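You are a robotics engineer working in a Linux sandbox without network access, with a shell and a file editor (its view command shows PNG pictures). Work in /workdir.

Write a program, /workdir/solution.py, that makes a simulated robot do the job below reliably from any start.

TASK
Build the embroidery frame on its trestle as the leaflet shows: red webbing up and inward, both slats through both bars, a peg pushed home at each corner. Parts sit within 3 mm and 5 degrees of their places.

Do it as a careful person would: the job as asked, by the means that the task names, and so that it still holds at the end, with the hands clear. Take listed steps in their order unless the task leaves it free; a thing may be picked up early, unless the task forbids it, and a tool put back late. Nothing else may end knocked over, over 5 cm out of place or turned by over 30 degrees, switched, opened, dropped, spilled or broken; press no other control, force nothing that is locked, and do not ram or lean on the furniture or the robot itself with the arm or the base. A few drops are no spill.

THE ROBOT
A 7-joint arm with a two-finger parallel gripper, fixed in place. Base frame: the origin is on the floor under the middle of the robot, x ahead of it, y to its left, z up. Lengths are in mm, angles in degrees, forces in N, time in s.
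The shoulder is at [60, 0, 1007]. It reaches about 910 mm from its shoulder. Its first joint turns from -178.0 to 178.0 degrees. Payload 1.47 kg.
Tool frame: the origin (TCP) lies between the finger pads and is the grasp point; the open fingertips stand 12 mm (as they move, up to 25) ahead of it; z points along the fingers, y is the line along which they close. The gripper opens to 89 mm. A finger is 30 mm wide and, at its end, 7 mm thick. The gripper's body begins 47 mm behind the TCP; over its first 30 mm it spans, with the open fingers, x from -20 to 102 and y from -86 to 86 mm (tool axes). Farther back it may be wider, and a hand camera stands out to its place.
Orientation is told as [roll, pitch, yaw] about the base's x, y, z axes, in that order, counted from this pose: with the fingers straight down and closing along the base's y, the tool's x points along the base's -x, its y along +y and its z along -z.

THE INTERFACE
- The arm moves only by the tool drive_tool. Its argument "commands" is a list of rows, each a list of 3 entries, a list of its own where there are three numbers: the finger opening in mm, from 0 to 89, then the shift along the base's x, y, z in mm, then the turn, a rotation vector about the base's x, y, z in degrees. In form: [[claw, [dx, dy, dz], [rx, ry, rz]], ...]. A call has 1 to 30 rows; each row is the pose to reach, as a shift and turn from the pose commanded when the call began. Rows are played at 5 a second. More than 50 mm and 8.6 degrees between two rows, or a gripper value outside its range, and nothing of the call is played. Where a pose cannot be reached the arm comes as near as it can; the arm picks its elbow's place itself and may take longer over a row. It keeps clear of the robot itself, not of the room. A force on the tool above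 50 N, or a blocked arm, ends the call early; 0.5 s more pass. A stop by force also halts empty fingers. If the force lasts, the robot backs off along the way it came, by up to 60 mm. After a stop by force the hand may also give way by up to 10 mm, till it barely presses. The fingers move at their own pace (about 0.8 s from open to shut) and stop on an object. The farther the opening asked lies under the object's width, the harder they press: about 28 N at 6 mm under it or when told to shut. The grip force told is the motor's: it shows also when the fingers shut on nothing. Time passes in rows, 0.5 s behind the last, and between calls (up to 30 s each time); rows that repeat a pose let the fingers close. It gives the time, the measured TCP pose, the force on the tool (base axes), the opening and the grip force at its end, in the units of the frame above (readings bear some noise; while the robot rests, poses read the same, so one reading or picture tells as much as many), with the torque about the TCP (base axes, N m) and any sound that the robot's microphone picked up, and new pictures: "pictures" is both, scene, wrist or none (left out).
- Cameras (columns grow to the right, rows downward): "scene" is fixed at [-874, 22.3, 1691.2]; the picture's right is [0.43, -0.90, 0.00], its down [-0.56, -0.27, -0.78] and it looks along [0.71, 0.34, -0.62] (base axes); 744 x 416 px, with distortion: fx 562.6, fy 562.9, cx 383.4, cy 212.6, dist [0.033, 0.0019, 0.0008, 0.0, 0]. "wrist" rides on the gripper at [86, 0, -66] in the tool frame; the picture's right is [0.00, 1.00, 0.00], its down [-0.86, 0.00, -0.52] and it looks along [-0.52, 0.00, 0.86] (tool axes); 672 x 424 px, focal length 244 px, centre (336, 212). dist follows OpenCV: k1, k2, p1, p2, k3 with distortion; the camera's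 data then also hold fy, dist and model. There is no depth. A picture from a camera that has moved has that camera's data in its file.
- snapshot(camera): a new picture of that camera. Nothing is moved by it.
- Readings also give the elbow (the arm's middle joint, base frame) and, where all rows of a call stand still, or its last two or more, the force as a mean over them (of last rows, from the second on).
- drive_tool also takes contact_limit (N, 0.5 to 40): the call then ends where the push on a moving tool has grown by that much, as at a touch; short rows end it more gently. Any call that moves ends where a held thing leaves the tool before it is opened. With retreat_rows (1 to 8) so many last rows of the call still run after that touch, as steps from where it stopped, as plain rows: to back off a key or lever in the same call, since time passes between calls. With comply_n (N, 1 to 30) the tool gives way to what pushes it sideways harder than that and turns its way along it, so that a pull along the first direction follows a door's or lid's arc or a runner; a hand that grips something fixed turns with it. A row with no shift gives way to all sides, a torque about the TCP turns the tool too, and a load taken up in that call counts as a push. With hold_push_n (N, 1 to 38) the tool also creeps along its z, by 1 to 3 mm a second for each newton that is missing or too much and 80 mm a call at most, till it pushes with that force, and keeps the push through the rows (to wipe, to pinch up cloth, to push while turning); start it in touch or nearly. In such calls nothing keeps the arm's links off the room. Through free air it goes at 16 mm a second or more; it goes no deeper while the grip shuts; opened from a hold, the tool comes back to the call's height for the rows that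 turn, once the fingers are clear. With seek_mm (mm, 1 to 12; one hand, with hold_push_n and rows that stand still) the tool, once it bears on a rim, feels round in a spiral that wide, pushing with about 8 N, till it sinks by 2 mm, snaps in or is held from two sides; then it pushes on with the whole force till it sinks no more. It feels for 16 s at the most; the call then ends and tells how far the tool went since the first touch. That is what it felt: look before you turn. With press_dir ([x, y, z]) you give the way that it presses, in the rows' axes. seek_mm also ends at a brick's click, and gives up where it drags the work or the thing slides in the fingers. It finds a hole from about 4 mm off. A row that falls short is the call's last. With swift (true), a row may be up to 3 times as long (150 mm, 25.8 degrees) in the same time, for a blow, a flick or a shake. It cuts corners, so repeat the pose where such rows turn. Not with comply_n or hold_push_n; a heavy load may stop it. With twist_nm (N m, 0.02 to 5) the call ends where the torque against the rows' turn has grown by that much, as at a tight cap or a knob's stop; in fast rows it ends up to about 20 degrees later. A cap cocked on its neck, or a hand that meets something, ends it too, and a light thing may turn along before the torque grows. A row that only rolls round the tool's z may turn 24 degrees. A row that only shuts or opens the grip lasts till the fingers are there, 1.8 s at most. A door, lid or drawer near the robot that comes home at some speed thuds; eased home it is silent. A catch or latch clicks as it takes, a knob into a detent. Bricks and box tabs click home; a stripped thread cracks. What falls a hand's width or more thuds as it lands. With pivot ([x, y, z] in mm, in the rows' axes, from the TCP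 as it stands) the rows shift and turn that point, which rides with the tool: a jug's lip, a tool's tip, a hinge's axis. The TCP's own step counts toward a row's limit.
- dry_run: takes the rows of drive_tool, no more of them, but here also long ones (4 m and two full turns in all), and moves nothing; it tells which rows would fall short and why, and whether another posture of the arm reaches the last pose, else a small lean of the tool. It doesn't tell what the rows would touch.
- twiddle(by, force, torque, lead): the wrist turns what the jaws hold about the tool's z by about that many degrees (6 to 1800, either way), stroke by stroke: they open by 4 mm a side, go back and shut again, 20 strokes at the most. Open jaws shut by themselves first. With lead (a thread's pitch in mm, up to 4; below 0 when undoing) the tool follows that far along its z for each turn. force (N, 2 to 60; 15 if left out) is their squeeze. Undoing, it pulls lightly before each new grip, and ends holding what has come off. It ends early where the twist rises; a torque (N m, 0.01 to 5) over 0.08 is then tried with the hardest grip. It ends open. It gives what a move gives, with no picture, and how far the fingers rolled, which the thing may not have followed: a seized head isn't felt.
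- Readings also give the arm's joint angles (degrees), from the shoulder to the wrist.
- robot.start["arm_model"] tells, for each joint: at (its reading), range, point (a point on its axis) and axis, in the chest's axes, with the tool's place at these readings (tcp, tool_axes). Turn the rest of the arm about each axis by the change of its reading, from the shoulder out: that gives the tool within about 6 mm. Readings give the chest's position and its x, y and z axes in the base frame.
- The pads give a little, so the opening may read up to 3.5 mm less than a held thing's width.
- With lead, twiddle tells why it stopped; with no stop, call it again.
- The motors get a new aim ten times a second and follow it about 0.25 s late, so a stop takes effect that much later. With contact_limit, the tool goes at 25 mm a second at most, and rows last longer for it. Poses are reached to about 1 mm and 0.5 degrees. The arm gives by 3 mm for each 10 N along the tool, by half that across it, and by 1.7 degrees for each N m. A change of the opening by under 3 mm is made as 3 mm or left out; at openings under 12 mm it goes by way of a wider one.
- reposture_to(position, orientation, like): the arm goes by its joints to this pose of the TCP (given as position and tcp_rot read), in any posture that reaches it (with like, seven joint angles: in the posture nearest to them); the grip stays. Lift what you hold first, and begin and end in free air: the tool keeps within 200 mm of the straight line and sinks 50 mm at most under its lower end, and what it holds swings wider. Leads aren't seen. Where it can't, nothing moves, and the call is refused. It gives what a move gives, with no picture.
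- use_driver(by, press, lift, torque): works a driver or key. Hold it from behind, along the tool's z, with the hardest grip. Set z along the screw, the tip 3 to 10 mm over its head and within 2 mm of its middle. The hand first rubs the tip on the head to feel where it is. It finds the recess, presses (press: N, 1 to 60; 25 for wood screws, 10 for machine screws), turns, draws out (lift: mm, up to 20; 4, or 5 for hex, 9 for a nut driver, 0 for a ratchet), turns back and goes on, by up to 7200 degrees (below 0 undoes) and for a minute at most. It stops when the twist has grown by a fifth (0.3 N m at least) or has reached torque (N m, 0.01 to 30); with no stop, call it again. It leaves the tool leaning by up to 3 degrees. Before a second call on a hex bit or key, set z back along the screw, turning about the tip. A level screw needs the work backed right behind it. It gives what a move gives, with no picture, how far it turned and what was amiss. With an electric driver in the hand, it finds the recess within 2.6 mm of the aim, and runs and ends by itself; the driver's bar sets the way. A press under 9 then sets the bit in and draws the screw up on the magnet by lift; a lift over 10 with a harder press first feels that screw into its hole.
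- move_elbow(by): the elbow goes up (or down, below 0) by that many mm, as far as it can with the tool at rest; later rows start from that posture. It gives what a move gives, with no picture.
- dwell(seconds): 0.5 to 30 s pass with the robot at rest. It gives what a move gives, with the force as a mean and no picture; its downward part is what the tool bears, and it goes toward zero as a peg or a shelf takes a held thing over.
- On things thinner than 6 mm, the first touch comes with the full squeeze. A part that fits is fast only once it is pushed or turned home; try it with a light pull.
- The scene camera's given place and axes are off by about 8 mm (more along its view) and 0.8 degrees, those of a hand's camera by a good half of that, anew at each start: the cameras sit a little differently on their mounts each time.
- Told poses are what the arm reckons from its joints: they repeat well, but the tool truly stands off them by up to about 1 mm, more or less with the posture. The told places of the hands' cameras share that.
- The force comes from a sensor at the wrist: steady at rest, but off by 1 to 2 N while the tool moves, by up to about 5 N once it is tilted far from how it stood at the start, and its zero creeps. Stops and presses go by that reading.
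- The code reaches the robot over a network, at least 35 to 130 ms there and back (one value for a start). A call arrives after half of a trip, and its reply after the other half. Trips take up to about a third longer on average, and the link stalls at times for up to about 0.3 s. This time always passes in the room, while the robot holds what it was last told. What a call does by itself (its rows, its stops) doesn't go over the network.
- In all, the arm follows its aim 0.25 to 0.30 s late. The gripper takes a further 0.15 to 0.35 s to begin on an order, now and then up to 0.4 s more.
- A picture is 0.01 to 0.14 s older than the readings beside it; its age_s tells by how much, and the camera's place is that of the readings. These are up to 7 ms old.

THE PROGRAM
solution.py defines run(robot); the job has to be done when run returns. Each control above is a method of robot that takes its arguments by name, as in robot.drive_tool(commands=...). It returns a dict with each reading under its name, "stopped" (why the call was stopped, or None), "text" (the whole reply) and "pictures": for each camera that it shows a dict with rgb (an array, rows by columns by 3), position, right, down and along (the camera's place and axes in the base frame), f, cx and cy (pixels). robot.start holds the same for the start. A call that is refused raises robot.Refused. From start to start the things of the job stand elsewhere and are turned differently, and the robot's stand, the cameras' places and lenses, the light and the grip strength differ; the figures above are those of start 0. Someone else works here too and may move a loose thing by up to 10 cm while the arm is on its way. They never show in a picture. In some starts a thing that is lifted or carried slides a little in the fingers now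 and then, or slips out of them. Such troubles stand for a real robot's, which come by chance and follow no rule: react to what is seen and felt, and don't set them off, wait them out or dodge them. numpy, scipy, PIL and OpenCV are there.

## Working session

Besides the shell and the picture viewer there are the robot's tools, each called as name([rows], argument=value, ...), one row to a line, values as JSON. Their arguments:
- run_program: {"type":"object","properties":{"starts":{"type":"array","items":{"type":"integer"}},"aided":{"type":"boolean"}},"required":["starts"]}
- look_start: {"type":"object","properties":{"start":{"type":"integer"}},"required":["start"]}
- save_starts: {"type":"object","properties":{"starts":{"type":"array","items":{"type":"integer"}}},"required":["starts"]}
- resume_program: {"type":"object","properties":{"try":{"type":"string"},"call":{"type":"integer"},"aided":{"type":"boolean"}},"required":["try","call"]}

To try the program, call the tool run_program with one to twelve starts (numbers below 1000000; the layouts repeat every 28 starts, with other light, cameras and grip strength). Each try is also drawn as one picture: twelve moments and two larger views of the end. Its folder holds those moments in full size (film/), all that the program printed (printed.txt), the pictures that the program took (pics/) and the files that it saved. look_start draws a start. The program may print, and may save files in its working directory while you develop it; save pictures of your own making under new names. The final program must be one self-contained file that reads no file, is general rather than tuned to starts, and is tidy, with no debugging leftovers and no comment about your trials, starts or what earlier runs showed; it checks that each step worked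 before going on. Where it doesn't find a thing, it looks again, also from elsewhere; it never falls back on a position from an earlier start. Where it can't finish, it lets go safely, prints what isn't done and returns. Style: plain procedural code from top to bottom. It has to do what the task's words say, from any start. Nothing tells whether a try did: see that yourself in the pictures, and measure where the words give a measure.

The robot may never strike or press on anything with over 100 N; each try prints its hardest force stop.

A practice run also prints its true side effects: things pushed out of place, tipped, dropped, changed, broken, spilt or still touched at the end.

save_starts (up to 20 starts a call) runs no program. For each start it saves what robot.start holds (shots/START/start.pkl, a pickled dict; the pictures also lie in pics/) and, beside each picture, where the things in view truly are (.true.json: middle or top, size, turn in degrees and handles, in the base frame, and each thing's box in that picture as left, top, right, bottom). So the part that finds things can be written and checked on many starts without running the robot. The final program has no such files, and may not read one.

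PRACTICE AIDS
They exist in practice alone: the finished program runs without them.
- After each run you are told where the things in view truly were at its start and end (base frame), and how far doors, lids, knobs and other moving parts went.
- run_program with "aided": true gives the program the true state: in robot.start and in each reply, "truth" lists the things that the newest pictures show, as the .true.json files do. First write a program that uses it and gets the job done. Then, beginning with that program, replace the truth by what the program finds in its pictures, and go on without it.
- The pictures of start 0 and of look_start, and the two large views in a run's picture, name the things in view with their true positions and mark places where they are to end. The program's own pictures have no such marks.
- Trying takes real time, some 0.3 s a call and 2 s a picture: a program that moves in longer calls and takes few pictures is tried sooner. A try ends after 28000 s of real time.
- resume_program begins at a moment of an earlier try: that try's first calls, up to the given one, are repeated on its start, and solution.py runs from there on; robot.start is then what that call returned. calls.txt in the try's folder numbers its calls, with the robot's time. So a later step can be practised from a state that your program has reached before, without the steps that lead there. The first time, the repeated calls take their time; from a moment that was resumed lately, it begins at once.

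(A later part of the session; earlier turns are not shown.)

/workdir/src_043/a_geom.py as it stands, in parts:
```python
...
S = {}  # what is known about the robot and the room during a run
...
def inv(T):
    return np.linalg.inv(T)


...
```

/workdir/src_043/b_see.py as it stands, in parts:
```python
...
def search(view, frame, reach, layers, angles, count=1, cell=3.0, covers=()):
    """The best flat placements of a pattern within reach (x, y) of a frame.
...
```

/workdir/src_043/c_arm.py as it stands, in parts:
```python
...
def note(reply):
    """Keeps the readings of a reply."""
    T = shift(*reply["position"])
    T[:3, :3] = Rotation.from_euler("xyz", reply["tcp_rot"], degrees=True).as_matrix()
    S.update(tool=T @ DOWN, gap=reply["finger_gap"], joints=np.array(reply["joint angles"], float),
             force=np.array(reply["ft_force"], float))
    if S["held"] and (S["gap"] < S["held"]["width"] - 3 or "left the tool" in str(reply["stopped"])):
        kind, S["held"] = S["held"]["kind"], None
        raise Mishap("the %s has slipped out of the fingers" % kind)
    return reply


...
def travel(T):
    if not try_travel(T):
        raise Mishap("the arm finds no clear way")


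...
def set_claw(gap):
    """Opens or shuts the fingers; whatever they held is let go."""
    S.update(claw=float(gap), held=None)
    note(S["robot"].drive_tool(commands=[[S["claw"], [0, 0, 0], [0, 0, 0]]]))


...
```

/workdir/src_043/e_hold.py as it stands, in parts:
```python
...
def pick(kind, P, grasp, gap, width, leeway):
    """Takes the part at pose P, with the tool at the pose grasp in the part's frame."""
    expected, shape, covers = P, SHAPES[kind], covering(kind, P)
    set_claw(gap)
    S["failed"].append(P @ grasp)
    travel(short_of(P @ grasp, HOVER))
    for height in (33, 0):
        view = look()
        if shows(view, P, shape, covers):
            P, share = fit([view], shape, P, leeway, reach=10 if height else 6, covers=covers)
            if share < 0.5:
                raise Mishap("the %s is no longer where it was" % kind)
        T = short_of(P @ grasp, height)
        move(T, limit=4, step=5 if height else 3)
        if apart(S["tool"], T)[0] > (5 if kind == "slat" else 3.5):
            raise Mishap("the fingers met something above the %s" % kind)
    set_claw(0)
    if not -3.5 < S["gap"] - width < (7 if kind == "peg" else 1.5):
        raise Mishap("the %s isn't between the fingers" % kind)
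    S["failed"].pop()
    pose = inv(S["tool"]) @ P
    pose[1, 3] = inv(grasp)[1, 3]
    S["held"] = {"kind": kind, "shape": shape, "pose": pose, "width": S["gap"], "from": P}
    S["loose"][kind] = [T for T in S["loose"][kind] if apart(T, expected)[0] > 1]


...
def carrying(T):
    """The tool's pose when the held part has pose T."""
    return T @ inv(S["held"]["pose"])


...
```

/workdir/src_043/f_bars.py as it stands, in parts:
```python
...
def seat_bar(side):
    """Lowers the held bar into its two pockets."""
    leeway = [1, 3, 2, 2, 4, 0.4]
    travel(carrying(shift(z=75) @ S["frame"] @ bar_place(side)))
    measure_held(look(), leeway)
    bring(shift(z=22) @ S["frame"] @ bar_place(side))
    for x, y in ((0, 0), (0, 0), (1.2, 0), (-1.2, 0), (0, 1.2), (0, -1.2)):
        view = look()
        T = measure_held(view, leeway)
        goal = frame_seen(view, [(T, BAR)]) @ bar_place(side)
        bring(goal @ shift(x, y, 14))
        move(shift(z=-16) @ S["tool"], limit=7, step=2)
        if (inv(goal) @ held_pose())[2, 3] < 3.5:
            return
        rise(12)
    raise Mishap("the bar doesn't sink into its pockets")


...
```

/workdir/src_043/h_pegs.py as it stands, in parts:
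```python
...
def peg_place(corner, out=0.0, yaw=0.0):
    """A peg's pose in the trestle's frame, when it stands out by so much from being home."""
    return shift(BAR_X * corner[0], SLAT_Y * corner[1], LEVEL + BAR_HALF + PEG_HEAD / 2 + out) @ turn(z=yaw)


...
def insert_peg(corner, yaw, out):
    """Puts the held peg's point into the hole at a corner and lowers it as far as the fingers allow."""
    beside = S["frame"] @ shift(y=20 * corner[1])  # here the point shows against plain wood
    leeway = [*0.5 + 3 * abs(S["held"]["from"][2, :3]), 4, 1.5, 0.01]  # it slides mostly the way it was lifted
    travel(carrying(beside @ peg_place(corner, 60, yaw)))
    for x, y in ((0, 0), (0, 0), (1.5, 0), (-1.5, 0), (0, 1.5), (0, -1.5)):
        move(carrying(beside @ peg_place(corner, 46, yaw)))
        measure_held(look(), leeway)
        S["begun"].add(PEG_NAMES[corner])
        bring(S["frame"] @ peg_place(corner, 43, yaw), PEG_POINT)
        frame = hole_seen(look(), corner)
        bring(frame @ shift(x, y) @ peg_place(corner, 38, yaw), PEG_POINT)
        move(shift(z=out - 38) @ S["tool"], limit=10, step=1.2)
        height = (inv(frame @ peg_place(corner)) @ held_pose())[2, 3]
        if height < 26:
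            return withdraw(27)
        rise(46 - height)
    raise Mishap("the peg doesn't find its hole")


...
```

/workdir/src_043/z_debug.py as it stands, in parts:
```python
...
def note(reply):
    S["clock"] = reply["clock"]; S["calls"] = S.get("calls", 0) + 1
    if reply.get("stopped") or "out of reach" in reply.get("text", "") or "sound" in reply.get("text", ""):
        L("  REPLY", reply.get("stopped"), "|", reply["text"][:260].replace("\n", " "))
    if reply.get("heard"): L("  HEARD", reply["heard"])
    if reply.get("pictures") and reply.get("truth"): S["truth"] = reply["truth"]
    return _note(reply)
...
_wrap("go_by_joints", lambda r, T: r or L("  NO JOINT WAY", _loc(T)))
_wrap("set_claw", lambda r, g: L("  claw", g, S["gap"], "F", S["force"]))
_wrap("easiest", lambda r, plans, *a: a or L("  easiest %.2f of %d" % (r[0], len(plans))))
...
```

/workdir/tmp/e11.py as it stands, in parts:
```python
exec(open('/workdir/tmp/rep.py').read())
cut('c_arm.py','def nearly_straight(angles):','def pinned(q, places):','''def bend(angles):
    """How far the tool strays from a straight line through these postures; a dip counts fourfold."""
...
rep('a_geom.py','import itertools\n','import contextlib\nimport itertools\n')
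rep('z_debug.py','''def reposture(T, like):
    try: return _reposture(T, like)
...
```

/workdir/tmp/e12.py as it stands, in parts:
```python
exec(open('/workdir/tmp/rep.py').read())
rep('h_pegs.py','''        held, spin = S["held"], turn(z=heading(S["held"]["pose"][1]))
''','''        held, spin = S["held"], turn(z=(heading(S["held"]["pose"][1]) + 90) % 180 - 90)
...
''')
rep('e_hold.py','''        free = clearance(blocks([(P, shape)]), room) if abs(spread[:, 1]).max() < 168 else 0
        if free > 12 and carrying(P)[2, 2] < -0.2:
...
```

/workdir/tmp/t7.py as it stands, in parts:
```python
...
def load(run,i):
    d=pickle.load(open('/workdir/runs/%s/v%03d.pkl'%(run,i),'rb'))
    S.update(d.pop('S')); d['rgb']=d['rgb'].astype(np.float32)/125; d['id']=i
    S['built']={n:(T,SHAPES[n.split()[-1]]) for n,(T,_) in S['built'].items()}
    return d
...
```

```bash
cd /workdir && cat > tmp/slips.py <<'E'
import glob,re,ast,pickle,sys,os
import numpy as np
lo=int(sys.argv[1]) if len(sys.argv)>1 else 0
for f in sorted(glob.glob('/workdir/runs/*/log.txt')):
    run=f.split('/')[-2]
    if int(run[:3])<lo: continue
    L=open(f).read().split('\n'); frame=None
    for i,l in enumerate(L):
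        if 'MISHAP the peg has slipped' in l and not any('PROVOKED' in x for x in L[max(0,i-6):i]):
            rep=[x for x in L[max(0,i-3):i] if 'position:' in x]
            if not rep: continue
            if frame is None:
                try: frame=pickle.load(open(sorted(glob.glob(os.path.dirname(f)+'/v*.pkl'))[-1],'rb'))['S']['frame']
                except Exception as e: break
            p=np.array(ast.literal_eval(re.search(r'position: (\[.*?\])',rep[-1])[1]))
            p=(np.linalg.inv(frame)@[*p,1])[:3]
            k=max(j for j in range(i) if 'PICKED peg' in L[j])
            width=[x for x in L[k-3:k] if ' claw ' in x][-1].split()[3]
            before=[]
            for x in [x for x in L[:k] if 'find_pegs' in x][-3:]: before+=ast.literal_eval(x[x.index('['):])
            new=[]
            for x in L[i:]:
                if 'PICKED' in x: break
                if 'find_pegs' in x:
                    new=[q for q in ast.literal_eval(x[x.index('['):]) if all(np.hypot(q[0]-b[0],q[1]-b[1])>9 for b in before)]
                    if new: break
            heard=[x.split('HEARD')[1].count('thud') for x in L[i-2:i+5] if 'HEARD' in x]
            print(run,l.split()[0],'w',width,'dt',int(l.split()[0])-int(L[k].split()[0]),'at',p.round(0).astype(int),'->',[q[:3] for q in new][:2],'d',[int(np.hypot(q[0]-p[0],q[1]-p[1])) for q in new][:2],heard)
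E
python3 tmp/slips.py
```

```text
019_start30 463 w 14.8 dt 2 at [251   0 115] -> [[228, 9, 8]] d [24] []
021_start34 806 w 14.4 dt 8 at [-33 -60 143] -> [[-146, 19, 7]] d [138] [1]
026_start34 585 w 14.9 dt 5 at [180  14 130] -> [[128, -193, 8]] d [213] [1]
026_start40 386 w 14.8 dt 8 at [233  36 162] -> [[234, -85, 7]] d [121] [1]
027_start47 779 w 49.9 dt 16 at [417 118 109] -> [[404, 146, 7]] d [31] []
031_start49 707 w 14.8 dt 4 at [246  54 222] -> [[137, -105, 8]] d [192] [1]
031_start74 496 w 14.8 dt 6 at [306 -55 131] -> [[271, -54, 8]] d [35] [1]
035_start63 57 w 14.7 dt 3 at [142 100  98] -> [[115, 103, 8]] d [27] []
035_start84 496 w 14.4 dt 3 at [ 335 -112  114] -> [[329, -67, 7]] d [45] []
036_start83 411 w 14.8 dt 7 at [181  97 159] -> [[386, -167, 7]] d [333] [1, 1]
036_start84 292 w 14.8 dt 5 at [392 -79 117] -> [[462, -167, 7]] d [112] [2]
039_start57 161 w 14.7 dt 5 at [248  13 176] -> [] d [] [2]
039_start57 777 w 14.7 dt 1 at [308 -71  98] -> [[349, -163, 8]] d [100] []
039_start57 1095 w 14.7 dt 7 at [270   2  84] -> [[255, 19, 8]] d [22] []
039_start63 1106 w 14.4 dt 4 at [260 -16 101] -> [[295, -62, 8]] d [57] [1]
040_start103 639 w 50.0 dt 3 at [334 -33  81] -> [[235, 21, 7]] d [113] []
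040_start104 346 w 14.8 dt 8 at [247 -38 121] -> [[153, -81, 7]] d [103] [1]
040_start104 702 w 14.4 dt 7 at [235 -18 117] -> [[270, 2, 7]] d [40] [2]
040_start107 482 w 14.8 dt 14 at [174 -20 154] -> [[231, -171, 7]] d [161] [1]
040_start109 488 w 14.9 dt 6 at [436 -54 101] -> [] d [] [2, 3]
042_start114 548 w 14.7 dt 46 at [216   0  58] -> [[215, 28, 7]] d [27] []
043_start127 482 w 6.0 dt 5 at [ 434 -118   94] -> [[419, -71, 8]] d [49] []
045_start1028 406 w 14.8 dt 8 at [247 -38 120] -> [] d [] [2, 4]
```

```bash
cd /workdir; grep -l "doesn't sink" runs/*/printed.txt | tr '\n' ' '; echo; for f in runs/04[0235]*/log.txt; do echo -n "$(grep -c 'move False limit 7' $f)"; done; echo; grep -h 'limit 7' runs/04[023]*/log.txt | sed -E 's/ +/ /g; s/\[ /[/g' | awk '{print $3}' | sort | uniq -c;  grep -h 'False limit 7' runs/04[023]*/log.txt | python3 -c "
import sys,re,numpy as np
z=[float(re.findall(r'\[(.*?)\]',l)[2].split()[2]) for l in sys.stdin]
print(np.round(sorted(z),1))"; grep -B6 "sticks in" runs/042_start119/log.txt | sed -E 's/ +/ /g' | cut -c1-220
```

```text
runs/045_start1028/printed.txt 
031100501111211330110112010168
     32 False
     38 True
[ 2.2  2.4  2.5  2.7  2.8  2.9  2.9  2.9  2.9  3.   3.   3.   3.2  3.3
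  3.5  3.9  4.4  5.4  5.5  5.6  5.7  5.7  5.8  6.   6.3  6.3  6.3  7.1
  7.7  9.3 10.1 10.9]
 206 fit trestle [34] share 0.49 [ 0.34 0. 0.11 -0. 0. 0.04] moved [ 0.34 0. 0.11 -0. 0. 0.04]
 207 move True limit None [-290.1 98.82 66.58] miss [-0.21 0.11 0.4 ] [ 0.8 -0.44 0.03] F [ 0.6 0.4 -0.3] [ 94 36 25 98 -18 49 -54]
 207 move True limit None [-291.2 98.22 66.18] miss [-0.1 -0.1 0.1] [-0.35 0.02 -0.67] F [ 0.1 0. -0.3] [ 94 36 25 98 -18 49 -54]
 211 move True limit 6 [-270.8 98.97 66.65] miss [ 0.1 0. -0.2] [0.09 0.75 0.47] F [-0.3 0.8 0. ] [ 92 34 25 101 -18 48 -56]
 216 REPLY stopped in row 24: the force on the tool changed by as much as was asked; the commanded pose now lies on the row's line, as far along as the tool got | clock: 216.2 position: [-80.2, 533.8, 806.2] tcp_rot: [0.
 216 move False limit 6 [-180. 99.34 66.62] miss [ 0.2 0.1 -0. ] [-36.99 0.36 -0.03] F [0. 1. 0.] [ 81 30 26 109 -17 45 -65]
 216 MISHAP the slat sticks in the first bar
```

```bash
cd /workdir && cat > tmp/e1.py <<'E'
exec(open('/workdir/tmp/rep.py').read())
rep('c_arm.py','''    if S["held"] and (S["gap"] < S["held"]["width"] - 3 or "left the tool" in str(reply["stopped"])):''',
'''    if S["held"] and (S["gap"] < max(S["held"]["width"] - 3, S["claw"] + 0.8)
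                      or "left the tool" in str(reply["stopped"])):''')
rep('e_hold.py','''    set_claw(0)
    if not -3.5 < S["gap"] - width < (7 if kind == "peg" else 1.5):''',
'''    set_claw(width - 2.2 if kind == "peg" else 0)  # a peg is held lightly, lest it shoot away if it slips
    if not max(width - 3.5, S["claw"] + 0.8) < S["gap"] < width + (7 if kind == "peg" else 1.5):''')
rep('f_bars.py','limit=7, step=2','limit=12, step=2')
rep('z_debug.py','''L("  claw", g, S["gap"], "F", S["force"])''','''L("  claw", g, S["gap"], "F", S["force"], "grip", S.get("grip"))''')
rep('z_debug.py','''S["clock"] = reply["clock"];''','''S["clock"] = reply["clock"]; S["grip"] = reply.get("grasp_force");''')
E
python3 tmp/e1.py && ./mk.sh
```

```text
1865 solution.py
```

run_program(starts=[140,141,142,160], aided=true)

```text
start 140: the program ran to its end; ended at 586 s after 360 calls; force stops 0; side effects: none; picture: runs/046_start140/film.png
truly, at the start (base frame, mm): frame bar middle [186.0, 530.0, 755.0], turned 4.0 degrees; frame slat middle [-263.0, 532.0, 755.0], turned 67.0 degrees; frame bar middle [290.0, 628.0, 755.0], turned -1.0 degrees; frame slat middle [-204.0, 506.0, 755.0], turned 67.0 degrees; corner peg middle [430.0, 416.0, 747.0], turned -147.0 degrees; corner peg middle [347.0, 453.0, 747.0], turned 6.0 degrees; corner peg middle [392.0, 664.0, 747.0], turned -79.0 degrees; corner peg middle [334.0, 502.0, 747.0], turned 138.0 degrees; corner peg block middle [380.0, 536.0, 755.0], turned 0.0 degrees
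truly, at the end (base frame, mm): frame bar middle [-106.0, 536.0, 789.0], turned 0.0 degrees; frame slat middle [0.0, 636.0, 787.0], turned 0.0 degrees; frame bar middle [105.0, 536.0, 789.0], turned -180.0 degrees; frame slat middle [0.0, 437.0, 787.0], turned -180.0 degrees; corner peg middle [109.0, 636.0, 793.0], turned -104.0 degrees; corner peg middle [-110.0, 437.0, 793.0], turned -45.0 degrees; corner peg middle [-111.0, 636.0, 793.0], turned -89.0 degrees; corner peg middle [110.0, 436.0, 793.0], turned 149.0 degrees; slat rest middle [-234.0, 519.0, 746.0], turned -23.0 degrees; leaflet middle [5.0, 856.0, 873.0], turned 7.0 degrees
The frame is built.
calls 361 looks 77 cpu 26 []

start 141: the program ran to its end; ended at 566 s after 377 calls; force stops 0; side effects: none; picture: runs/046_start141/film.png
truly, at the start (base frame, mm): frame bar middle [283.0, 521.0, 755.0], turned -2.0 degrees; frame slat middle [-234.0, 493.0, 755.0], turned 75.0 degrees; frame bar middle [381.0, 534.0, 755.0], turned -171.0 degrees; frame slat middle [-172.0, 477.0, 755.0], turned 75.0 degrees; corner peg middle [542.0, 399.0, 747.0], turned 143.0 degrees; corner peg middle [596.0, 419.0, 747.0], turned -11.0 degrees; corner peg middle [580.0, 470.0, 747.0], turned -86.0 degrees; corner peg middle [382.0, 752.0, 747.0], turned 32.0 degrees
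truly, at the end (base frame, mm): frame bar middle [-5.0, 487.0, 789.0], turned 0.0 degrees; frame slat middle [101.0, 587.0, 787.0], turned 180.0 degrees; frame bar middle [206.0, 486.0, 789.0], turned 180.0 degrees; frame slat middle [100.0, 386.0, 787.0], turned 0.0 degrees; corner peg middle [210.0, 386.0, 793.0], turned -75.0 degrees; corner peg middle [211.0, 586.0, 793.0], turned 105.0 degrees; corner peg middle [-10.0, 586.0, 793.0], turned -90.0 degrees; corner peg middle [-10.0, 387.0, 793.0], turned -105.0 degrees; slat rest middle [-203.0, 485.0, 746.0], turned -14.0 degrees; leaflet middle [-16.0, 771.0, 873.0], turned 2.0 degrees; corner peg block middle [480.0, 486.0, 755.0], turned 0.0 degrees
The frame is built.
calls 378 looks 78 cpu 25 []

start 142: the program ran to its end; ended at 678 s after 426 calls; force stops 0; side effects: none; picture: runs/046_start142/film.png
truly, at the start (base frame, mm): frame bar middle [520.0, 350.0, 755.0], turned -60.0 degrees; frame slat middle [162.0, 624.0, 755.0], turned 58.0 degrees; frame bar middle [610.0, 278.0, 755.0], turned -44.0 degrees; frame slat middle [216.0, 590.0, 755.0], turned 58.0 degrees; corner peg middle [558.0, 44.0, 747.0], turned 71.0 degrees; corner peg middle [635.0, 236.0, 747.0], turned 131.0 degrees; corner peg middle [761.0, 270.0, 747.0], turned 66.0 degrees; corner peg middle [798.0, 168.0, 747.0], turned 70.0 degrees; corner peg block middle [648.0, 181.0, 755.0], turned -45.0 degrees
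truly, at the end (base frame, mm): frame bar middle [305.0, 525.0, 789.0], turned -45.0 degrees; frame slat middle [450.0, 521.0, 787.0], turned -45.0 degrees; frame bar middle [454.0, 376.0, 789.0], turned 135.0 degrees; frame slat middle [308.0, 380.0, 787.0], turned 135.0 degrees; corner peg middle [527.0, 443.0, 793.0], turned -149.0 degrees; corner peg middle [372.0, 598.0, 793.0], turned 164.0 degrees; corner peg middle [231.0, 458.0, 793.0], turned 33.0 degrees; corner peg middle [387.0, 302.0, 793.0], turned -60.0 degrees; slat rest middle [189.0, 607.0, 746.0], turned -32.0 degrees; leaflet middle [498.0, 746.0, 873.0], turned -40.0 degrees; corner peg block middle [648.0, 181.0, 755.0], turned -45.0 degrees
Trying again: the peg is no longer where it was
The frame is built.
calls 427 looks 88 cpu 30 ['441']

start 160: the program ran to its end; ended at 544 s after 336 calls; force stops 0; side effects: none; picture: runs/046_start160/film.png
truly, at the start (base frame, mm): frame bar middle [565.0, 379.0, 755.0], turned -57.0 degrees; frame slat middle [216.0, 640.0, 755.0], turned 39.0 degrees; frame bar middle [633.0, 318.0, 755.0], turned -45.0 degrees; frame slat middle [257.0, 591.0, 755.0], turned 39.0 degrees; corner peg middle [479.0, 140.0, 747.0], turned 119.0 degrees; corner peg middle [672.0, 61.0, 747.0], turned 153.0 degrees; corner peg middle [605.0, 208.0, 747.0], turned -34.0 degrees; corner peg middle [799.0, 230.0, 747.0], turned -82.0 degrees; slat rest middle [236.0, 615.0, 746.0], turned -51.0 degrees; corner peg block middle [648.0, 181.0, 755.0], turned -45.0 degrees
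truly, at the end (base frame, mm): frame bar middle [304.0, 525.0, 789.0], turned -45.0 degrees; frame slat middle [450.0, 521.0, 787.0], turned 135.0 degrees; frame bar middle [454.0, 376.0, 789.0], turned 135.0 degrees; frame slat middle [308.0, 380.0, 787.0], turned -45.0 degrees; corner peg middle [527.0, 443.0, 793.0], turned -152.0 degrees; corner peg middle [372.0, 599.0, 793.0], turned 90.0 degrees; corner peg middle [230.0, 457.0, 793.0], turned -60.0 degrees; corner peg middle [387.0, 302.0, 793.0], turned -93.0 degrees; slat rest middle [236.0, 616.0, 746.0], turned -51.0 degrees; leaflet middle [526.0, 768.0, 873.0], turned -54.0 degrees; corner peg block middle [648.0, 181.0, 755.0], turned -45.0 degrees
The frame is built.
calls 337 looks 73 cpu 22 []
```

```bash
cd /workdir; for r in 140 141 142 160; do grep -B1 "PICKED peg" runs/046_start$r/log.txt | grep claw | sed -E 's/ +/ /g; s/F \[.*\]//' | tr '\n' ';'; echo; done; grep -h "limit 12" runs/046*/log.txt | sed -E 's/ +/ /g; s/miss \[[^]]*\]//' | cut -c1-120; python3 - <<'E'
import glob,re,numpy as np
for pre in ('042','046'):
    out=[];touch=0;n=0
    for f in glob.glob('/workdir/runs/%s*/log.txt'%pre):
        L=open(f).read().split('\n')
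        for i,l in enumerate(L):
            if 'PICKED peg' in l:
                for x in L[i+1:i+60]:
                    if ' claw ' in x: break
                    if 'fit peg' in x:
                        out.append([float(v) for v in re.findall(r'\[(.*?)\]',x)[-1].split()]+[float(re.search(r'share (\S+)',x)[1])]); break
            if 'limit 10' in l and 'move' in l:
                n+=1; touch+='False' in l
    out=np.array(out); print(pre,len(out),'mean',out.mean(0).round(2),'sd',out.std(0).round(2),'max',abs(out).max(0),'insert stops',touch,n)
E
```

```text
 270 claw 12.8 14.8  grip 8.1; 340 claw 12.8 14.8  grip 6.0; 416 claw 12.8 14.8  grip 7.9; 481 claw 12.8 14.4  grip 6.2; 517 claw 12.8 14.4  grip 7.8;
 255 claw 12.8 14.8  grip 3.5; 324 claw 12.8 14.8  grip 4.8; 394 claw 12.8 14.8  grip 4.2; 469 claw 47.8 49.9  grip 6.2; 514 claw 12.8 14.8  grip 4.5;
 267 claw 12.8 14.7  grip 5.8; 341 claw 47.8 49.9  grip 4.8; 380 claw 12.8 14.7  grip 5.4; 473 claw 12.8 15.2  grip 4.1; 520 claw 12.8 14.3  grip 5.5; 586 claw 12.8 14.7  grip 3.6; 631 claw 12.8 14.3  grip 4.9;
 273 claw 12.8 14.8  grip 4.4; 342 claw 12.8 14.8  grip 4.4; 419 claw 12.8 14.8  grip 5.8; 489 claw 12.8 14.5  grip 4.5;
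 56 move False limit 12 [-107.54 0.11 76.53]  [-0.9 0.5 4.3] F [-1.1 -2.3 6.4] [103 28 6 105 -7 48 23]
 96 move True limit 12 [106.46 1.07 74.97]  [ 0.1 -0.2 2.5] F [0.3 0.2 1.6] [ 82 24 3 112 -1 43 -5]
 56 move False limit 12 [-105.36 -0.08 75.46]  [-0. 0.9 3.1] F [-0.5 0.2 2.2] [ 94 16 4 124 -2 40 9]
 88 move True limit 12 [105.94 0.44 75.14]  [0.3 0.3 2.3] F [-0.7 -2. 3.2] [ 70 19 4 119 -2 42 -15]
 56 move True limit 12 [-105.3 -0.61 74.76]  [0.21 0.64 2.6 ] F [ 0.6 -0.5 3.3] [ 63 30 2 102 -1 48 20]
 93 move False limit 12 [106.55 0.32 80.64]  [0.42 0.14 7.4 ] F [-0.5 -1.2 -0.1] [ 40 24 3 111 -1 44 -1]
 99 move False limit 12 [105.99 0.04 79.04]  [ 0.92 -0.22 4.8 ] F [ 0.9 -1.1 -1.6] [ 42 25 2 110 -4 46 2]
 57 move True limit 12 [-105.94 0.2 75.14]  [-0.36 0.35 2.6 ] F [0.2 0.2 2.2] [ 64 31 1 101 -2 48 21]
 94 move True limit 12 [104.64 1.56 76.16]  [ 0.28 -0. 2.4 ] F [-0.4 -0.1 2.3] [ 44 25 2 110 -8 45 6]
042 48 mean [ 0.01  1.03  0.03 -0.41 -0.05  0.    0.97] sd [0.2  0.64 0.1  0.35 0.48 0.   0.05] max [0.37 3.14 0.53 1.01 1.06 0.   1.  ] insert stops 0 52
046 16 mean [-0.05 -1.06  0.02  0.18  0.11  0.    0.95] sd [0.16 0.9  0.02 1.   0.44 0.   0.06] max [0.31 3.26 0.07 2.89 0.95 0.   1.  ] insert stops 0 16
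```

```bash
cd /workdir && cat > tmp/e1.py <<'E'
exec(open('/workdir/tmp/rep.py').read())
rep('h_pegs.py','''    travel(carrying(beside @ peg_place(corner, 60, yaw)))
''','''    travel(carrying(beside @ peg_place(corner, 60, yaw)))
    S["claw"] = 0.0  # only a firm grip lets the hand feel it if the point misses the hole
''')
rep('e_hold.py','width - 2.2','width - 2.4')
E
python3 tmp/e1.py && ./mk.sh
```

```text
1866 solution.py
```

run_program(starts=[143,144,145,146,147,148,149,150,151,152,153,154], aided=true)

```text
start 143: the program ran to its end; ended at 717 s after 446 calls; force stops 0; side effects: none; picture: runs/047_start143/film.png
truly, at the start (base frame, mm): frame bar middle [223.0, 584.0, 755.0], turned 3.0 degrees; frame slat middle [-251.0, 550.0, 755.0], turned 103.0 degrees; frame bar middle [286.0, 596.0, 755.0], turned 1.0 degrees; frame slat middle [-188.0, 564.0, 755.0], turned 103.0 degrees; corner peg middle [468.0, 581.0, 747.0], turned 110.0 degrees; corner peg middle [422.0, 532.0, 748.0], turned 172.0 degrees; corner peg middle [337.0, 651.0, 747.0], turned 177.0 degrees; corner peg middle [294.0, 799.0, 747.0], turned -2.0 degrees
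truly, at the end (base frame, mm): frame bar middle [-106.0, 587.0, 789.0], turned 0.0 degrees; frame slat middle [0.0, 687.0, 787.0], turned 0.0 degrees; frame bar middle [105.0, 586.0, 789.0], turned 180.0 degrees; frame slat middle [0.0, 486.0, 787.0], turned 180.0 degrees; corner peg middle [110.0, 686.0, 793.0], turned -167.0 degrees; corner peg middle [-110.0, 687.0, 793.0], turned 7.0 degrees; corner peg middle [-110.0, 487.0, 793.0], turned -16.0 degrees; corner peg middle [109.0, 486.0, 793.0], turned -30.0 degrees; slat rest middle [-220.0, 557.0, 746.0], turned 13.0 degrees; leaflet middle [-50.0, 885.0, 873.0], turned 9.0 degrees; corner peg block middle [380.0, 586.0, 755.0], turned 0.0 degrees
The frame is built.
calls 447 looks 85 cpu 34 []

start 144: the program ran to its end; ended at 648 s after 399 calls; force stops 0; side effects: none; picture: runs/047_start144/film.png
truly, at the start (base frame, mm): frame bar middle [551.0, 337.0, 755.0], turned -56.0 degrees; frame slat middle [162.0, 636.0, 755.0], turned 62.0 degrees; frame bar middle [584.0, 245.0, 755.0], turned -45.0 degrees; frame slat middle [219.0, 606.0, 755.0], turned 62.0 degrees; corner peg middle [699.0, 50.0, 747.0], turned 53.0 degrees; corner peg middle [593.0, 185.0, 747.0], turned 135.0 degrees; corner peg middle [707.0, 170.0, 747.0], turned 119.0 degrees; corner peg middle [762.0, 306.0, 747.0], turned -153.0 degrees; slat rest middle [190.0, 621.0, 746.0], turned -28.0 degrees
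truly, at the end (base frame, mm): frame bar middle [454.0, 376.0, 789.0], turned 135.0 degrees; frame slat middle [450.0, 521.0, 787.0], turned -45.0 degrees; frame bar middle [305.0, 525.0, 789.0], turned -45.0 degrees; frame slat middle [309.0, 379.0, 787.0], turned 135.0 degrees; corner peg middle [372.0, 599.0, 793.0], turned 74.0 degrees; corner peg middle [528.0, 444.0, 793.0], turned -149.0 degrees; corner peg middle [231.0, 457.0, 793.0], turned 88.0 degrees; corner peg middle [387.0, 302.0, 793.0], turned -59.0 degrees; slat rest middle [190.0, 621.0, 746.0], turned -28.0 degrees; leaflet middle [517.0, 734.0, 873.0], turned -44.0 degrees; corner peg block middle [653.0, 172.0, 755.0], turned -41.0 degrees
Trying again: the bar is no longer where it was
The frame is built.
calls 400 looks 83 cpu 30 ['78']

start 145: the program ran to its end; ended at 734 s after 443 calls; force stops 0; side effects: none; picture: runs/047_start145/film.png
truly, at the start (base frame, mm): frame bar middle [554.0, 356.0, 755.0], turned -61.0 degrees; frame slat middle [167.0, 729.0, 755.0], turned 29.0 degrees; frame bar middle [584.0, 245.0, 755.0], turned -45.0 degrees; frame slat middle [198.0, 673.0, 755.0], turned 29.0 degrees; corner peg middle [572.0, 165.0, 747.0], turned -42.0 degrees; corner peg middle [586.0, 88.0, 770.0], turned -61.0 degrees; corner peg middle [668.0, 238.0, 747.0], turned 126.0 degrees; corner peg middle [777.0, 391.0, 747.0], turned -62.0 degrees
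truly, at the end (base frame, mm): frame bar middle [454.0, 376.0, 789.0], turned 135.0 degrees; frame slat middle [450.0, 521.0, 787.0], turned -45.0 degrees; frame bar middle [304.0, 525.0, 789.0], turned -45.0 degrees; frame slat middle [308.0, 380.0, 787.0], turned -45.0 degrees; corner peg middle [527.0, 444.0, 793.0], turned -124.0 degrees; corner peg middle [372.0, 599.0, 793.0], turned -15.0 degrees; corner peg middle [386.0, 303.0, 793.0], turned -148.0 degrees; corner peg middle [231.0, 458.0, 793.0], turned 90.0 degrees; slat rest middle [183.0, 701.0, 746.0], turned -61.0 degrees; leaflet middle [642.0, 693.0, 873.0], turned -55.0 degrees
Trying again: the peg has slipped out of the fingers
Trying again: the peg has slipped out of the fingers
Trying again: the peg has slipped out of the fingers
The frame is built.
calls 444 looks 91 cpu 35 ['292', '532', '645']

start 146: the program ran to its end; ended at 952 s after 604 calls; force stops 0; side effects: none; picture: runs/047_start146/film.png
truly, at the start (base frame, mm): frame bar middle [584.0, 134.0, 755.0], turned -51.0 degrees; frame slat middle [257.0, 497.0, 755.0], turned 22.0 degrees; frame bar middle [654.0, 104.0, 755.0], turned -45.0 degrees; frame slat middle [281.0, 437.0, 755.0], turned 22.0 degrees; corner peg middle [671.0, -59.0, 747.0], turned -2.0 degrees; corner peg middle [612.0, -23.0, 747.0], turned 176.0 degrees; corner peg middle [848.0, 34.0, 747.0], turned -164.0 degrees; slat rest middle [269.0, 467.0, 746.0], turned -68.0 degrees
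truly, at the end (base frame, mm): frame bar middle [525.0, 234.0, 789.0], turned 135.0 degrees; frame slat middle [380.0, 238.0, 787.0], turned -45.0 degrees; frame bar middle [376.0, 383.0, 789.0], turned -45.0 degrees; frame slat middle [521.0, 379.0, 787.0], turned -45.0 degrees; corner peg middle [444.0, 457.0, 793.0], turned -109.0 degrees; corner peg middle [458.0, 160.0, 793.0], turned 105.0 degrees; corner peg middle [480.0, 205.0, 748.0], turned 6.0 degrees; slat rest middle [269.0, 467.0, 746.0], turned -68.0 degrees; leaflet middle [729.0, 460.0, 873.0], turned -36.0 degrees
Trying again: the bar is no longer where it was
Trying again: the peg has slipped out of the fingers
Trying again: the peg has slipped out of the fingers
Trying again: the peg is no longer where it was
Trying again: a peg is out of reach
Trying again: a peg is out of reach
Trying again: a peg is out of reach
Trying again: a peg is out of reach
Trying again: a peg is out of reach
Trying again: a peg is out of reach
Trying again: a peg is out of reach
Trying again: a peg is out of reach
Trying again: a peg is out of reach
Trying again: a peg is out of reach
Trying again: a peg is out of reach
Not seen in place: near left peg.
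calls 605 looks 154 cpu 74 ['77', '509', '584', '666', '689', '714', '738', '763', '796', '819', '844', '875', '897', '922', '948']

start 147: the program ran to its end; ended at 849 s after 524 calls; force stops 0; side effects: none; picture: runs/047_start147/film.png
truly, at the start (base frame, mm): frame bar middle [323.0, 462.0, 755.0], turned 1.0 degrees; frame slat middle [-232.0, 463.0, 755.0], turned 114.0 degrees; frame bar middle [387.0, 433.0, 755.0], turned 1.0 degrees; frame slat middle [-173.0, 489.0, 755.0], turned 114.0 degrees; corner peg middle [578.0, 291.0, 747.0], turned 84.0 degrees; corner peg middle [464.0, 460.0, 770.0], turned 7.0 degrees; corner peg middle [539.0, 383.0, 747.0], turned 15.0 degrees; corner peg middle [586.0, 412.0, 747.0], turned -15.0 degrees; corner peg block middle [461.0, 482.0, 755.0], turned 7.0 degrees
truly, at the end (base frame, mm): frame bar middle [-5.0, 436.0, 789.0], turned 0.0 degrees; frame slat middle [100.0, 537.0, 787.0], turned 180.0 degrees; frame bar middle [205.0, 436.0, 789.0], turned 180.0 degrees; frame slat middle [100.0, 336.0, 787.0], turned 0.0 degrees; corner peg middle [-10.0, 337.0, 793.0], turned -57.0 degrees; corner peg middle [210.0, 336.0, 793.0], turned -120.0 degrees; corner peg middle [211.0, 537.0, 793.0], turned -88.0 degrees; corner peg middle [-10.0, 537.0, 793.0], turned -84.0 degrees; slat rest middle [-202.0, 476.0, 746.0], turned 24.0 degrees; corner peg block middle [461.0, 482.0, 755.0], turned 7.0 degrees; leaflet middle [20.0, 791.0, 873.0], turned -1.0 degrees
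Trying again: the bar has slipped out of the fingers
Trying again: the fingers met something above the bar
Trying again: the peg has slipped out of the fingers
The frame is built.
calls 525 looks 128 cpu 47 ['48', '177', '492']

start 148: the program ran to its end; ended at 652 s after 418 calls; force stops 0; side effects: none; picture: runs/047_start148/film.png
truly, at the start (base frame, mm): frame bar middle [483.0, 327.0, 755.0], turned -54.0 degrees; frame slat middle [112.0, 643.0, 755.0], turned 47.0 degrees; frame bar middle [586.0, 221.0, 755.0], turned -48.0 degrees; frame slat middle [159.0, 599.0, 755.0], turned 47.0 degrees; corner peg middle [598.0, 27.0, 747.0], turned -2.0 degrees; corner peg middle [705.0, 62.0, 747.0], turned 70.0 degrees; corner peg middle [655.0, 103.0, 747.0], turned 160.0 degrees; corner peg middle [735.0, 257.0, 747.0], turned -162.0 degrees; corner peg block middle [612.0, 146.0, 755.0], turned -45.0 degrees
truly, at the end (base frame, mm): frame bar middle [269.0, 490.0, 789.0], turned -45.0 degrees; frame slat middle [414.0, 486.0, 787.0], turned 135.0 degrees; frame bar middle [418.0, 340.0, 789.0], turned 135.0 degrees; frame slat middle [273.0, 344.0, 787.0], turned -45.0 degrees; corner peg middle [492.0, 408.0, 793.0], turned 46.0 degrees; corner peg middle [336.0, 564.0, 793.0], turned 54.0 degrees; corner peg middle [195.0, 422.0, 793.0], turned -2.0 degrees; corner peg middle [351.0, 267.0, 793.0], turned 63.0 degrees; slat rest middle [136.0, 621.0, 746.0], turned -43.0 degrees; leaflet middle [484.0, 729.0, 873.0], turned -47.0 degrees; corner peg block middle [612.0, 146.0, 755.0], turned -45.0 degrees
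The frame is built.
calls 419 looks 83 cpu 30 []

start 149: the program ran to its end; ended at 1003 s after 634 calls; force stops 0; side effects: hw pin0 on the floor; picture: runs/047_start149/film.png
truly, at the start (base frame, mm): frame bar middle [553.0, 337.0, 755.0], turned -49.0 degrees; frame slat middle [156.0, 663.0, 755.0], turned 52.0 degrees; frame bar middle [592.0, 249.0, 755.0], turned -47.0 degrees; frame slat middle [206.0, 623.0, 755.0], turned 52.0 degrees; corner peg middle [616.0, 63.0, 747.0], turned 91.0 degrees; corner peg middle [761.0, 145.0, 747.0], turned -29.0 degrees; corner peg middle [708.0, 261.0, 770.0], turned -49.0 degrees; corner peg middle [817.0, 314.0, 747.0], turned 13.0 degrees; slat rest middle [181.0, 643.0, 746.0], turned -38.0 degrees
truly, at the end (base frame, mm): frame bar middle [454.0, 375.0, 789.0], turned 135.0 degrees; frame slat middle [450.0, 521.0, 787.0], turned 135.0 degrees; frame bar middle [305.0, 525.0, 789.0], turned -45.0 degrees; frame slat middle [309.0, 379.0, 787.0], turned -45.0 degrees; corner peg middle [529.0, 443.0, 793.0], turned -149.0 degrees; corner peg middle [373.0, 599.0, 793.0], turned 0.0 degrees; corner peg middle [388.0, 301.0, 793.0], turned -59.0 degrees
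Trying again: the peg has slipped out of the fingers
Trying again: no loose peg is to be seen
Trying again: no loose peg is to be seen
Trying again: no loose peg is to be seen
Trying again: no loose peg is to be seen
Trying again: no loose peg is to be seen
Trying again: no loose peg is to be seen
Trying again: no loose peg is to be seen
Trying again: no loose peg is to be seen
Trying again: no loose peg is to be seen
Trying again: no loose peg is to be seen
Trying again: no loose peg is to be seen
Trying again: no loose peg is to be seen
Not seen in place: near left peg.
calls 635 looks 172 cpu 46 ['465', '628', '661', '696', '731', '764', '798', '832', '865', '898', '932', '966', '1000']

start 150: the program ran to its end; ended at 751 s after 468 calls; force stops 0; side effects: none; picture: runs/047_start150/film.png
truly, at the start (base frame, mm): frame bar middle [308.0, 528.0, 755.0], turned 8.0 degrees; frame slat middle [-191.0, 502.0, 755.0], turned 79.0 degrees; frame bar middle [390.0, 486.0, 755.0], turned 0.0 degrees; frame slat middle [-129.0, 489.0, 755.0], turned 79.0 degrees; corner peg middle [345.0, 330.0, 747.0], turned 34.0 degrees; corner peg middle [546.0, 507.0, 747.0], turned 178.0 degrees; corner peg middle [438.0, 503.0, 747.0], turned 9.0 degrees; corner peg middle [448.0, 659.0, 747.0], turned 163.0 degrees; slat rest middle [-160.0, 496.0, 746.0], turned -11.0 degrees
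truly, at the end (base frame, mm): frame bar middle [-5.0, 486.0, 789.0], turned 0.0 degrees; frame slat middle [100.0, 587.0, 787.0], turned 180.0 degrees; frame bar middle [206.0, 486.0, 789.0], turned 180.0 degrees; frame slat middle [100.0, 386.0, 787.0], turned 0.0 degrees; corner peg middle [-10.0, 587.0, 793.0], turned -92.0 degrees; corner peg middle [211.0, 587.0, 793.0], turned 103.0 degrees; corner peg middle [-10.0, 387.0, 793.0], turned -108.0 degrees; corner peg middle [210.0, 387.0, 793.0], turned -92.0 degrees; slat rest middle [-160.0, 496.0, 746.0], turned -11.0 degrees; corner peg block middle [480.0, 486.0, 755.0], turned 0.0 degrees; leaflet middle [-8.0, 818.0, 873.0], turned 16.0 degrees
Trying again: the bar is no longer where it was
Trying again: the slat sticks in the first bar
The frame is built.
calls 469 looks 99 cpu 35 ['42', '242']

start 151: the program ran to its end; ended at 723 s after 457 calls; force stops 0; side effects: none; picture: runs/047_start151/film.png
truly, at the start (base frame, mm): frame bar middle [298.0, 527.0, 755.0], turned -175.0 degrees; frame slat middle [-152.0, 531.0, 755.0], turned 99.0 degrees; frame bar middle [403.0, 538.0, 755.0], turned 174.0 degrees; frame slat middle [-89.0, 540.0, 755.0], turned 99.0 degrees; corner peg middle [531.0, 393.0, 747.0], turned -59.0 degrees; corner peg middle [537.0, 476.0, 747.0], turned 175.0 degrees; corner peg middle [537.0, 649.0, 747.0], turned -102.0 degrees; corner peg middle [588.0, 510.0, 747.0], turned -56.0 degrees; slat rest middle [-121.0, 535.0, 746.0], turned 9.0 degrees; leaflet middle [109.0, 859.0, 873.0], turned -1.0 degrees
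truly, at the end (base frame, mm): frame bar middle [206.0, 536.0, 789.0], turned -180.0 degrees; frame slat middle [100.0, 637.0, 787.0], turned 180.0 degrees; frame bar middle [-5.0, 536.0, 789.0], turned 0.0 degrees; frame slat middle [100.0, 437.0, 787.0], turned -180.0 degrees; corner peg middle [-10.0, 637.0, 793.0], turned -107.0 degrees; corner peg middle [-10.0, 437.0, 793.0], turned -42.0 degrees; corner peg middle [211.0, 437.0, 793.0], turned -40.0 degrees; corner peg middle [210.0, 637.0, 793.0], turned 41.0 degrees; slat rest middle [-120.0, 536.0, 746.0], turned 9.0 degrees; leaflet middle [109.0, 859.0, 873.0], turned -1.0 degrees; corner peg block middle [480.0, 536.0, 755.0], turned 0.0 degrees
Trying again: the peg is no longer where it was
The frame is built.
calls 458 looks 99 cpu 37 ['333']

start 152: the program ran to its end; ended at 676 s after 413 calls; force stops 0; side effects: none; picture: runs/047_start152/film.png
truly, at the start (base frame, mm): frame bar middle [209.0, 581.0, 755.0], turned -10.0 degrees; frame slat middle [-285.0, 566.0, 755.0], turned 97.0 degrees; frame bar middle [290.0, 586.0, 755.0], turned 0.0 degrees; frame slat middle [-221.0, 574.0, 755.0], turned 97.0 degrees; corner peg middle [358.0, 443.0, 747.0], turned 39.0 degrees; corner peg middle [345.0, 549.0, 747.0], turned -172.0 degrees; corner peg middle [334.0, 620.0, 747.0], turned 179.0 degrees; corner peg middle [459.0, 634.0, 747.0], turned -176.0 degrees; corner peg block middle [380.0, 586.0, 755.0], turned 0.0 degrees
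truly, at the end (base frame, mm): frame bar middle [105.0, 586.0, 789.0], turned 180.0 degrees; frame slat middle [0.0, 687.0, 787.0], turned 0.0 degrees; frame bar middle [-105.0, 586.0, 789.0], turned 0.0 degrees; frame slat middle [-1.0, 486.0, 787.0], turned 0.0 degrees; corner peg middle [110.0, 686.0, 793.0], turned -120.0 degrees; corner peg middle [-110.0, 487.0, 793.0], turned -13.0 degrees; corner peg middle [-109.0, 687.0, 793.0], turned -167.0 degrees; corner peg middle [110.0, 487.0, 793.0], turned -65.0 degrees; slat rest middle [-253.0, 570.0, 746.0], turned 7.0 degrees; leaflet middle [-104.0, 894.0, 873.0], turned -10.0 degrees; corner peg block middle [380.0, 586.0, 755.0], turned 0.0 degrees
The frame is built.
calls 414 looks 86 cpu 32 []

start 153: the program ran to its end; ended at 656 s after 437 calls; force stops 0; side effects: none; picture: runs/047_start153/film.png
truly, at the start (base frame, mm): frame bar middle [219.0, 576.0, 755.0], turned -1.0 degrees; frame slat middle [-289.0, 509.0, 755.0], turned 84.0 degrees; frame bar middle [277.0, 558.0, 755.0], turned -2.0 degrees; frame slat middle [-225.0, 502.0, 755.0], turned 84.0 degrees; corner peg middle [333.0, 438.0, 747.0], turned 21.0 degrees; corner peg middle [482.0, 490.0, 747.0], turned -64.0 degrees; corner peg middle [380.0, 508.0, 770.0], turned 0.0 degrees; corner peg middle [363.0, 648.0, 747.0], turned -128.0 degrees; corner peg block middle [380.0, 486.0, 755.0], turned 0.0 degrees
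truly, at the end (base frame, mm): frame bar middle [-105.0, 486.0, 789.0], turned 0.0 degrees; frame slat middle [0.0, 587.0, 787.0], turned 0.0 degrees; frame bar middle [105.0, 486.0, 789.0], turned -180.0 degrees; frame slat middle [0.0, 386.0, 787.0], turned -180.0 degrees; corner peg middle [110.0, 387.0, 793.0], turned -45.0 degrees; corner peg middle [-110.0, 587.0, 793.0], turned -88.0 degrees; corner peg middle [110.0, 587.0, 793.0], turned 167.0 degrees; corner peg middle [-111.0, 387.0, 793.0], turned -10.0 degrees; slat rest middle [-257.0, 505.0, 746.0], turned -6.0 degrees; corner peg block middle [380.0, 486.0, 755.0], turned 0.0 degrees; leaflet middle [-103.0, 830.0, 873.0], turned 15.0 degrees
The frame is built.
calls 404 looks 80 cpu 44 []

start 154: the program ran to its end; ended at 598 s after 375 calls; force stops 0; side effects: none; picture: runs/047_start154/film.png
truly, at the start (base frame, mm): frame bar middle [322.0, 531.0, 755.0], turned 0.0 degrees; frame slat middle [-208.0, 509.0, 755.0], turned 96.0 degrees; frame bar middle [380.0, 501.0, 755.0], turned -1.0 degrees; frame slat middle [-145.0, 516.0, 755.0], turned 96.0 degrees; corner peg middle [568.0, 392.0, 747.0], turned -148.0 degrees; corner peg middle [423.0, 498.0, 747.0], turned -172.0 degrees; corner peg middle [583.0, 566.0, 747.0], turned -61.0 degrees; corner peg middle [388.0, 745.0, 747.0], turned 180.0 degrees; slat rest middle [-177.0, 513.0, 746.0], turned 6.0 degrees
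truly, at the end (base frame, mm): frame bar middle [-5.0, 537.0, 789.0], turned 0.0 degrees; frame slat middle [100.0, 637.0, 787.0], turned 180.0 degrees; frame bar middle [206.0, 536.0, 789.0], turned 180.0 degrees; frame slat middle [100.0, 437.0, 787.0], turned 180.0 degrees; corner peg middle [211.0, 636.0, 793.0], turned 88.0 degrees; corner peg middle [-10.0, 637.0, 793.0], turned 30.0 degrees; corner peg middle [-10.0, 437.0, 793.0], turned -61.0 degrees; corner peg middle [210.0, 437.0, 793.0], turned -105.0 degrees; slat rest middle [-176.0, 513.0, 746.0], turned 6.0 degrees; leaflet middle [83.0, 820.0, 873.0], turned 5.0 degrees; corner peg block middle [479.0, 513.0, 755.0], turned 0.0 degrees
The frame is built.
calls 376 looks 76 cpu 35 []
```

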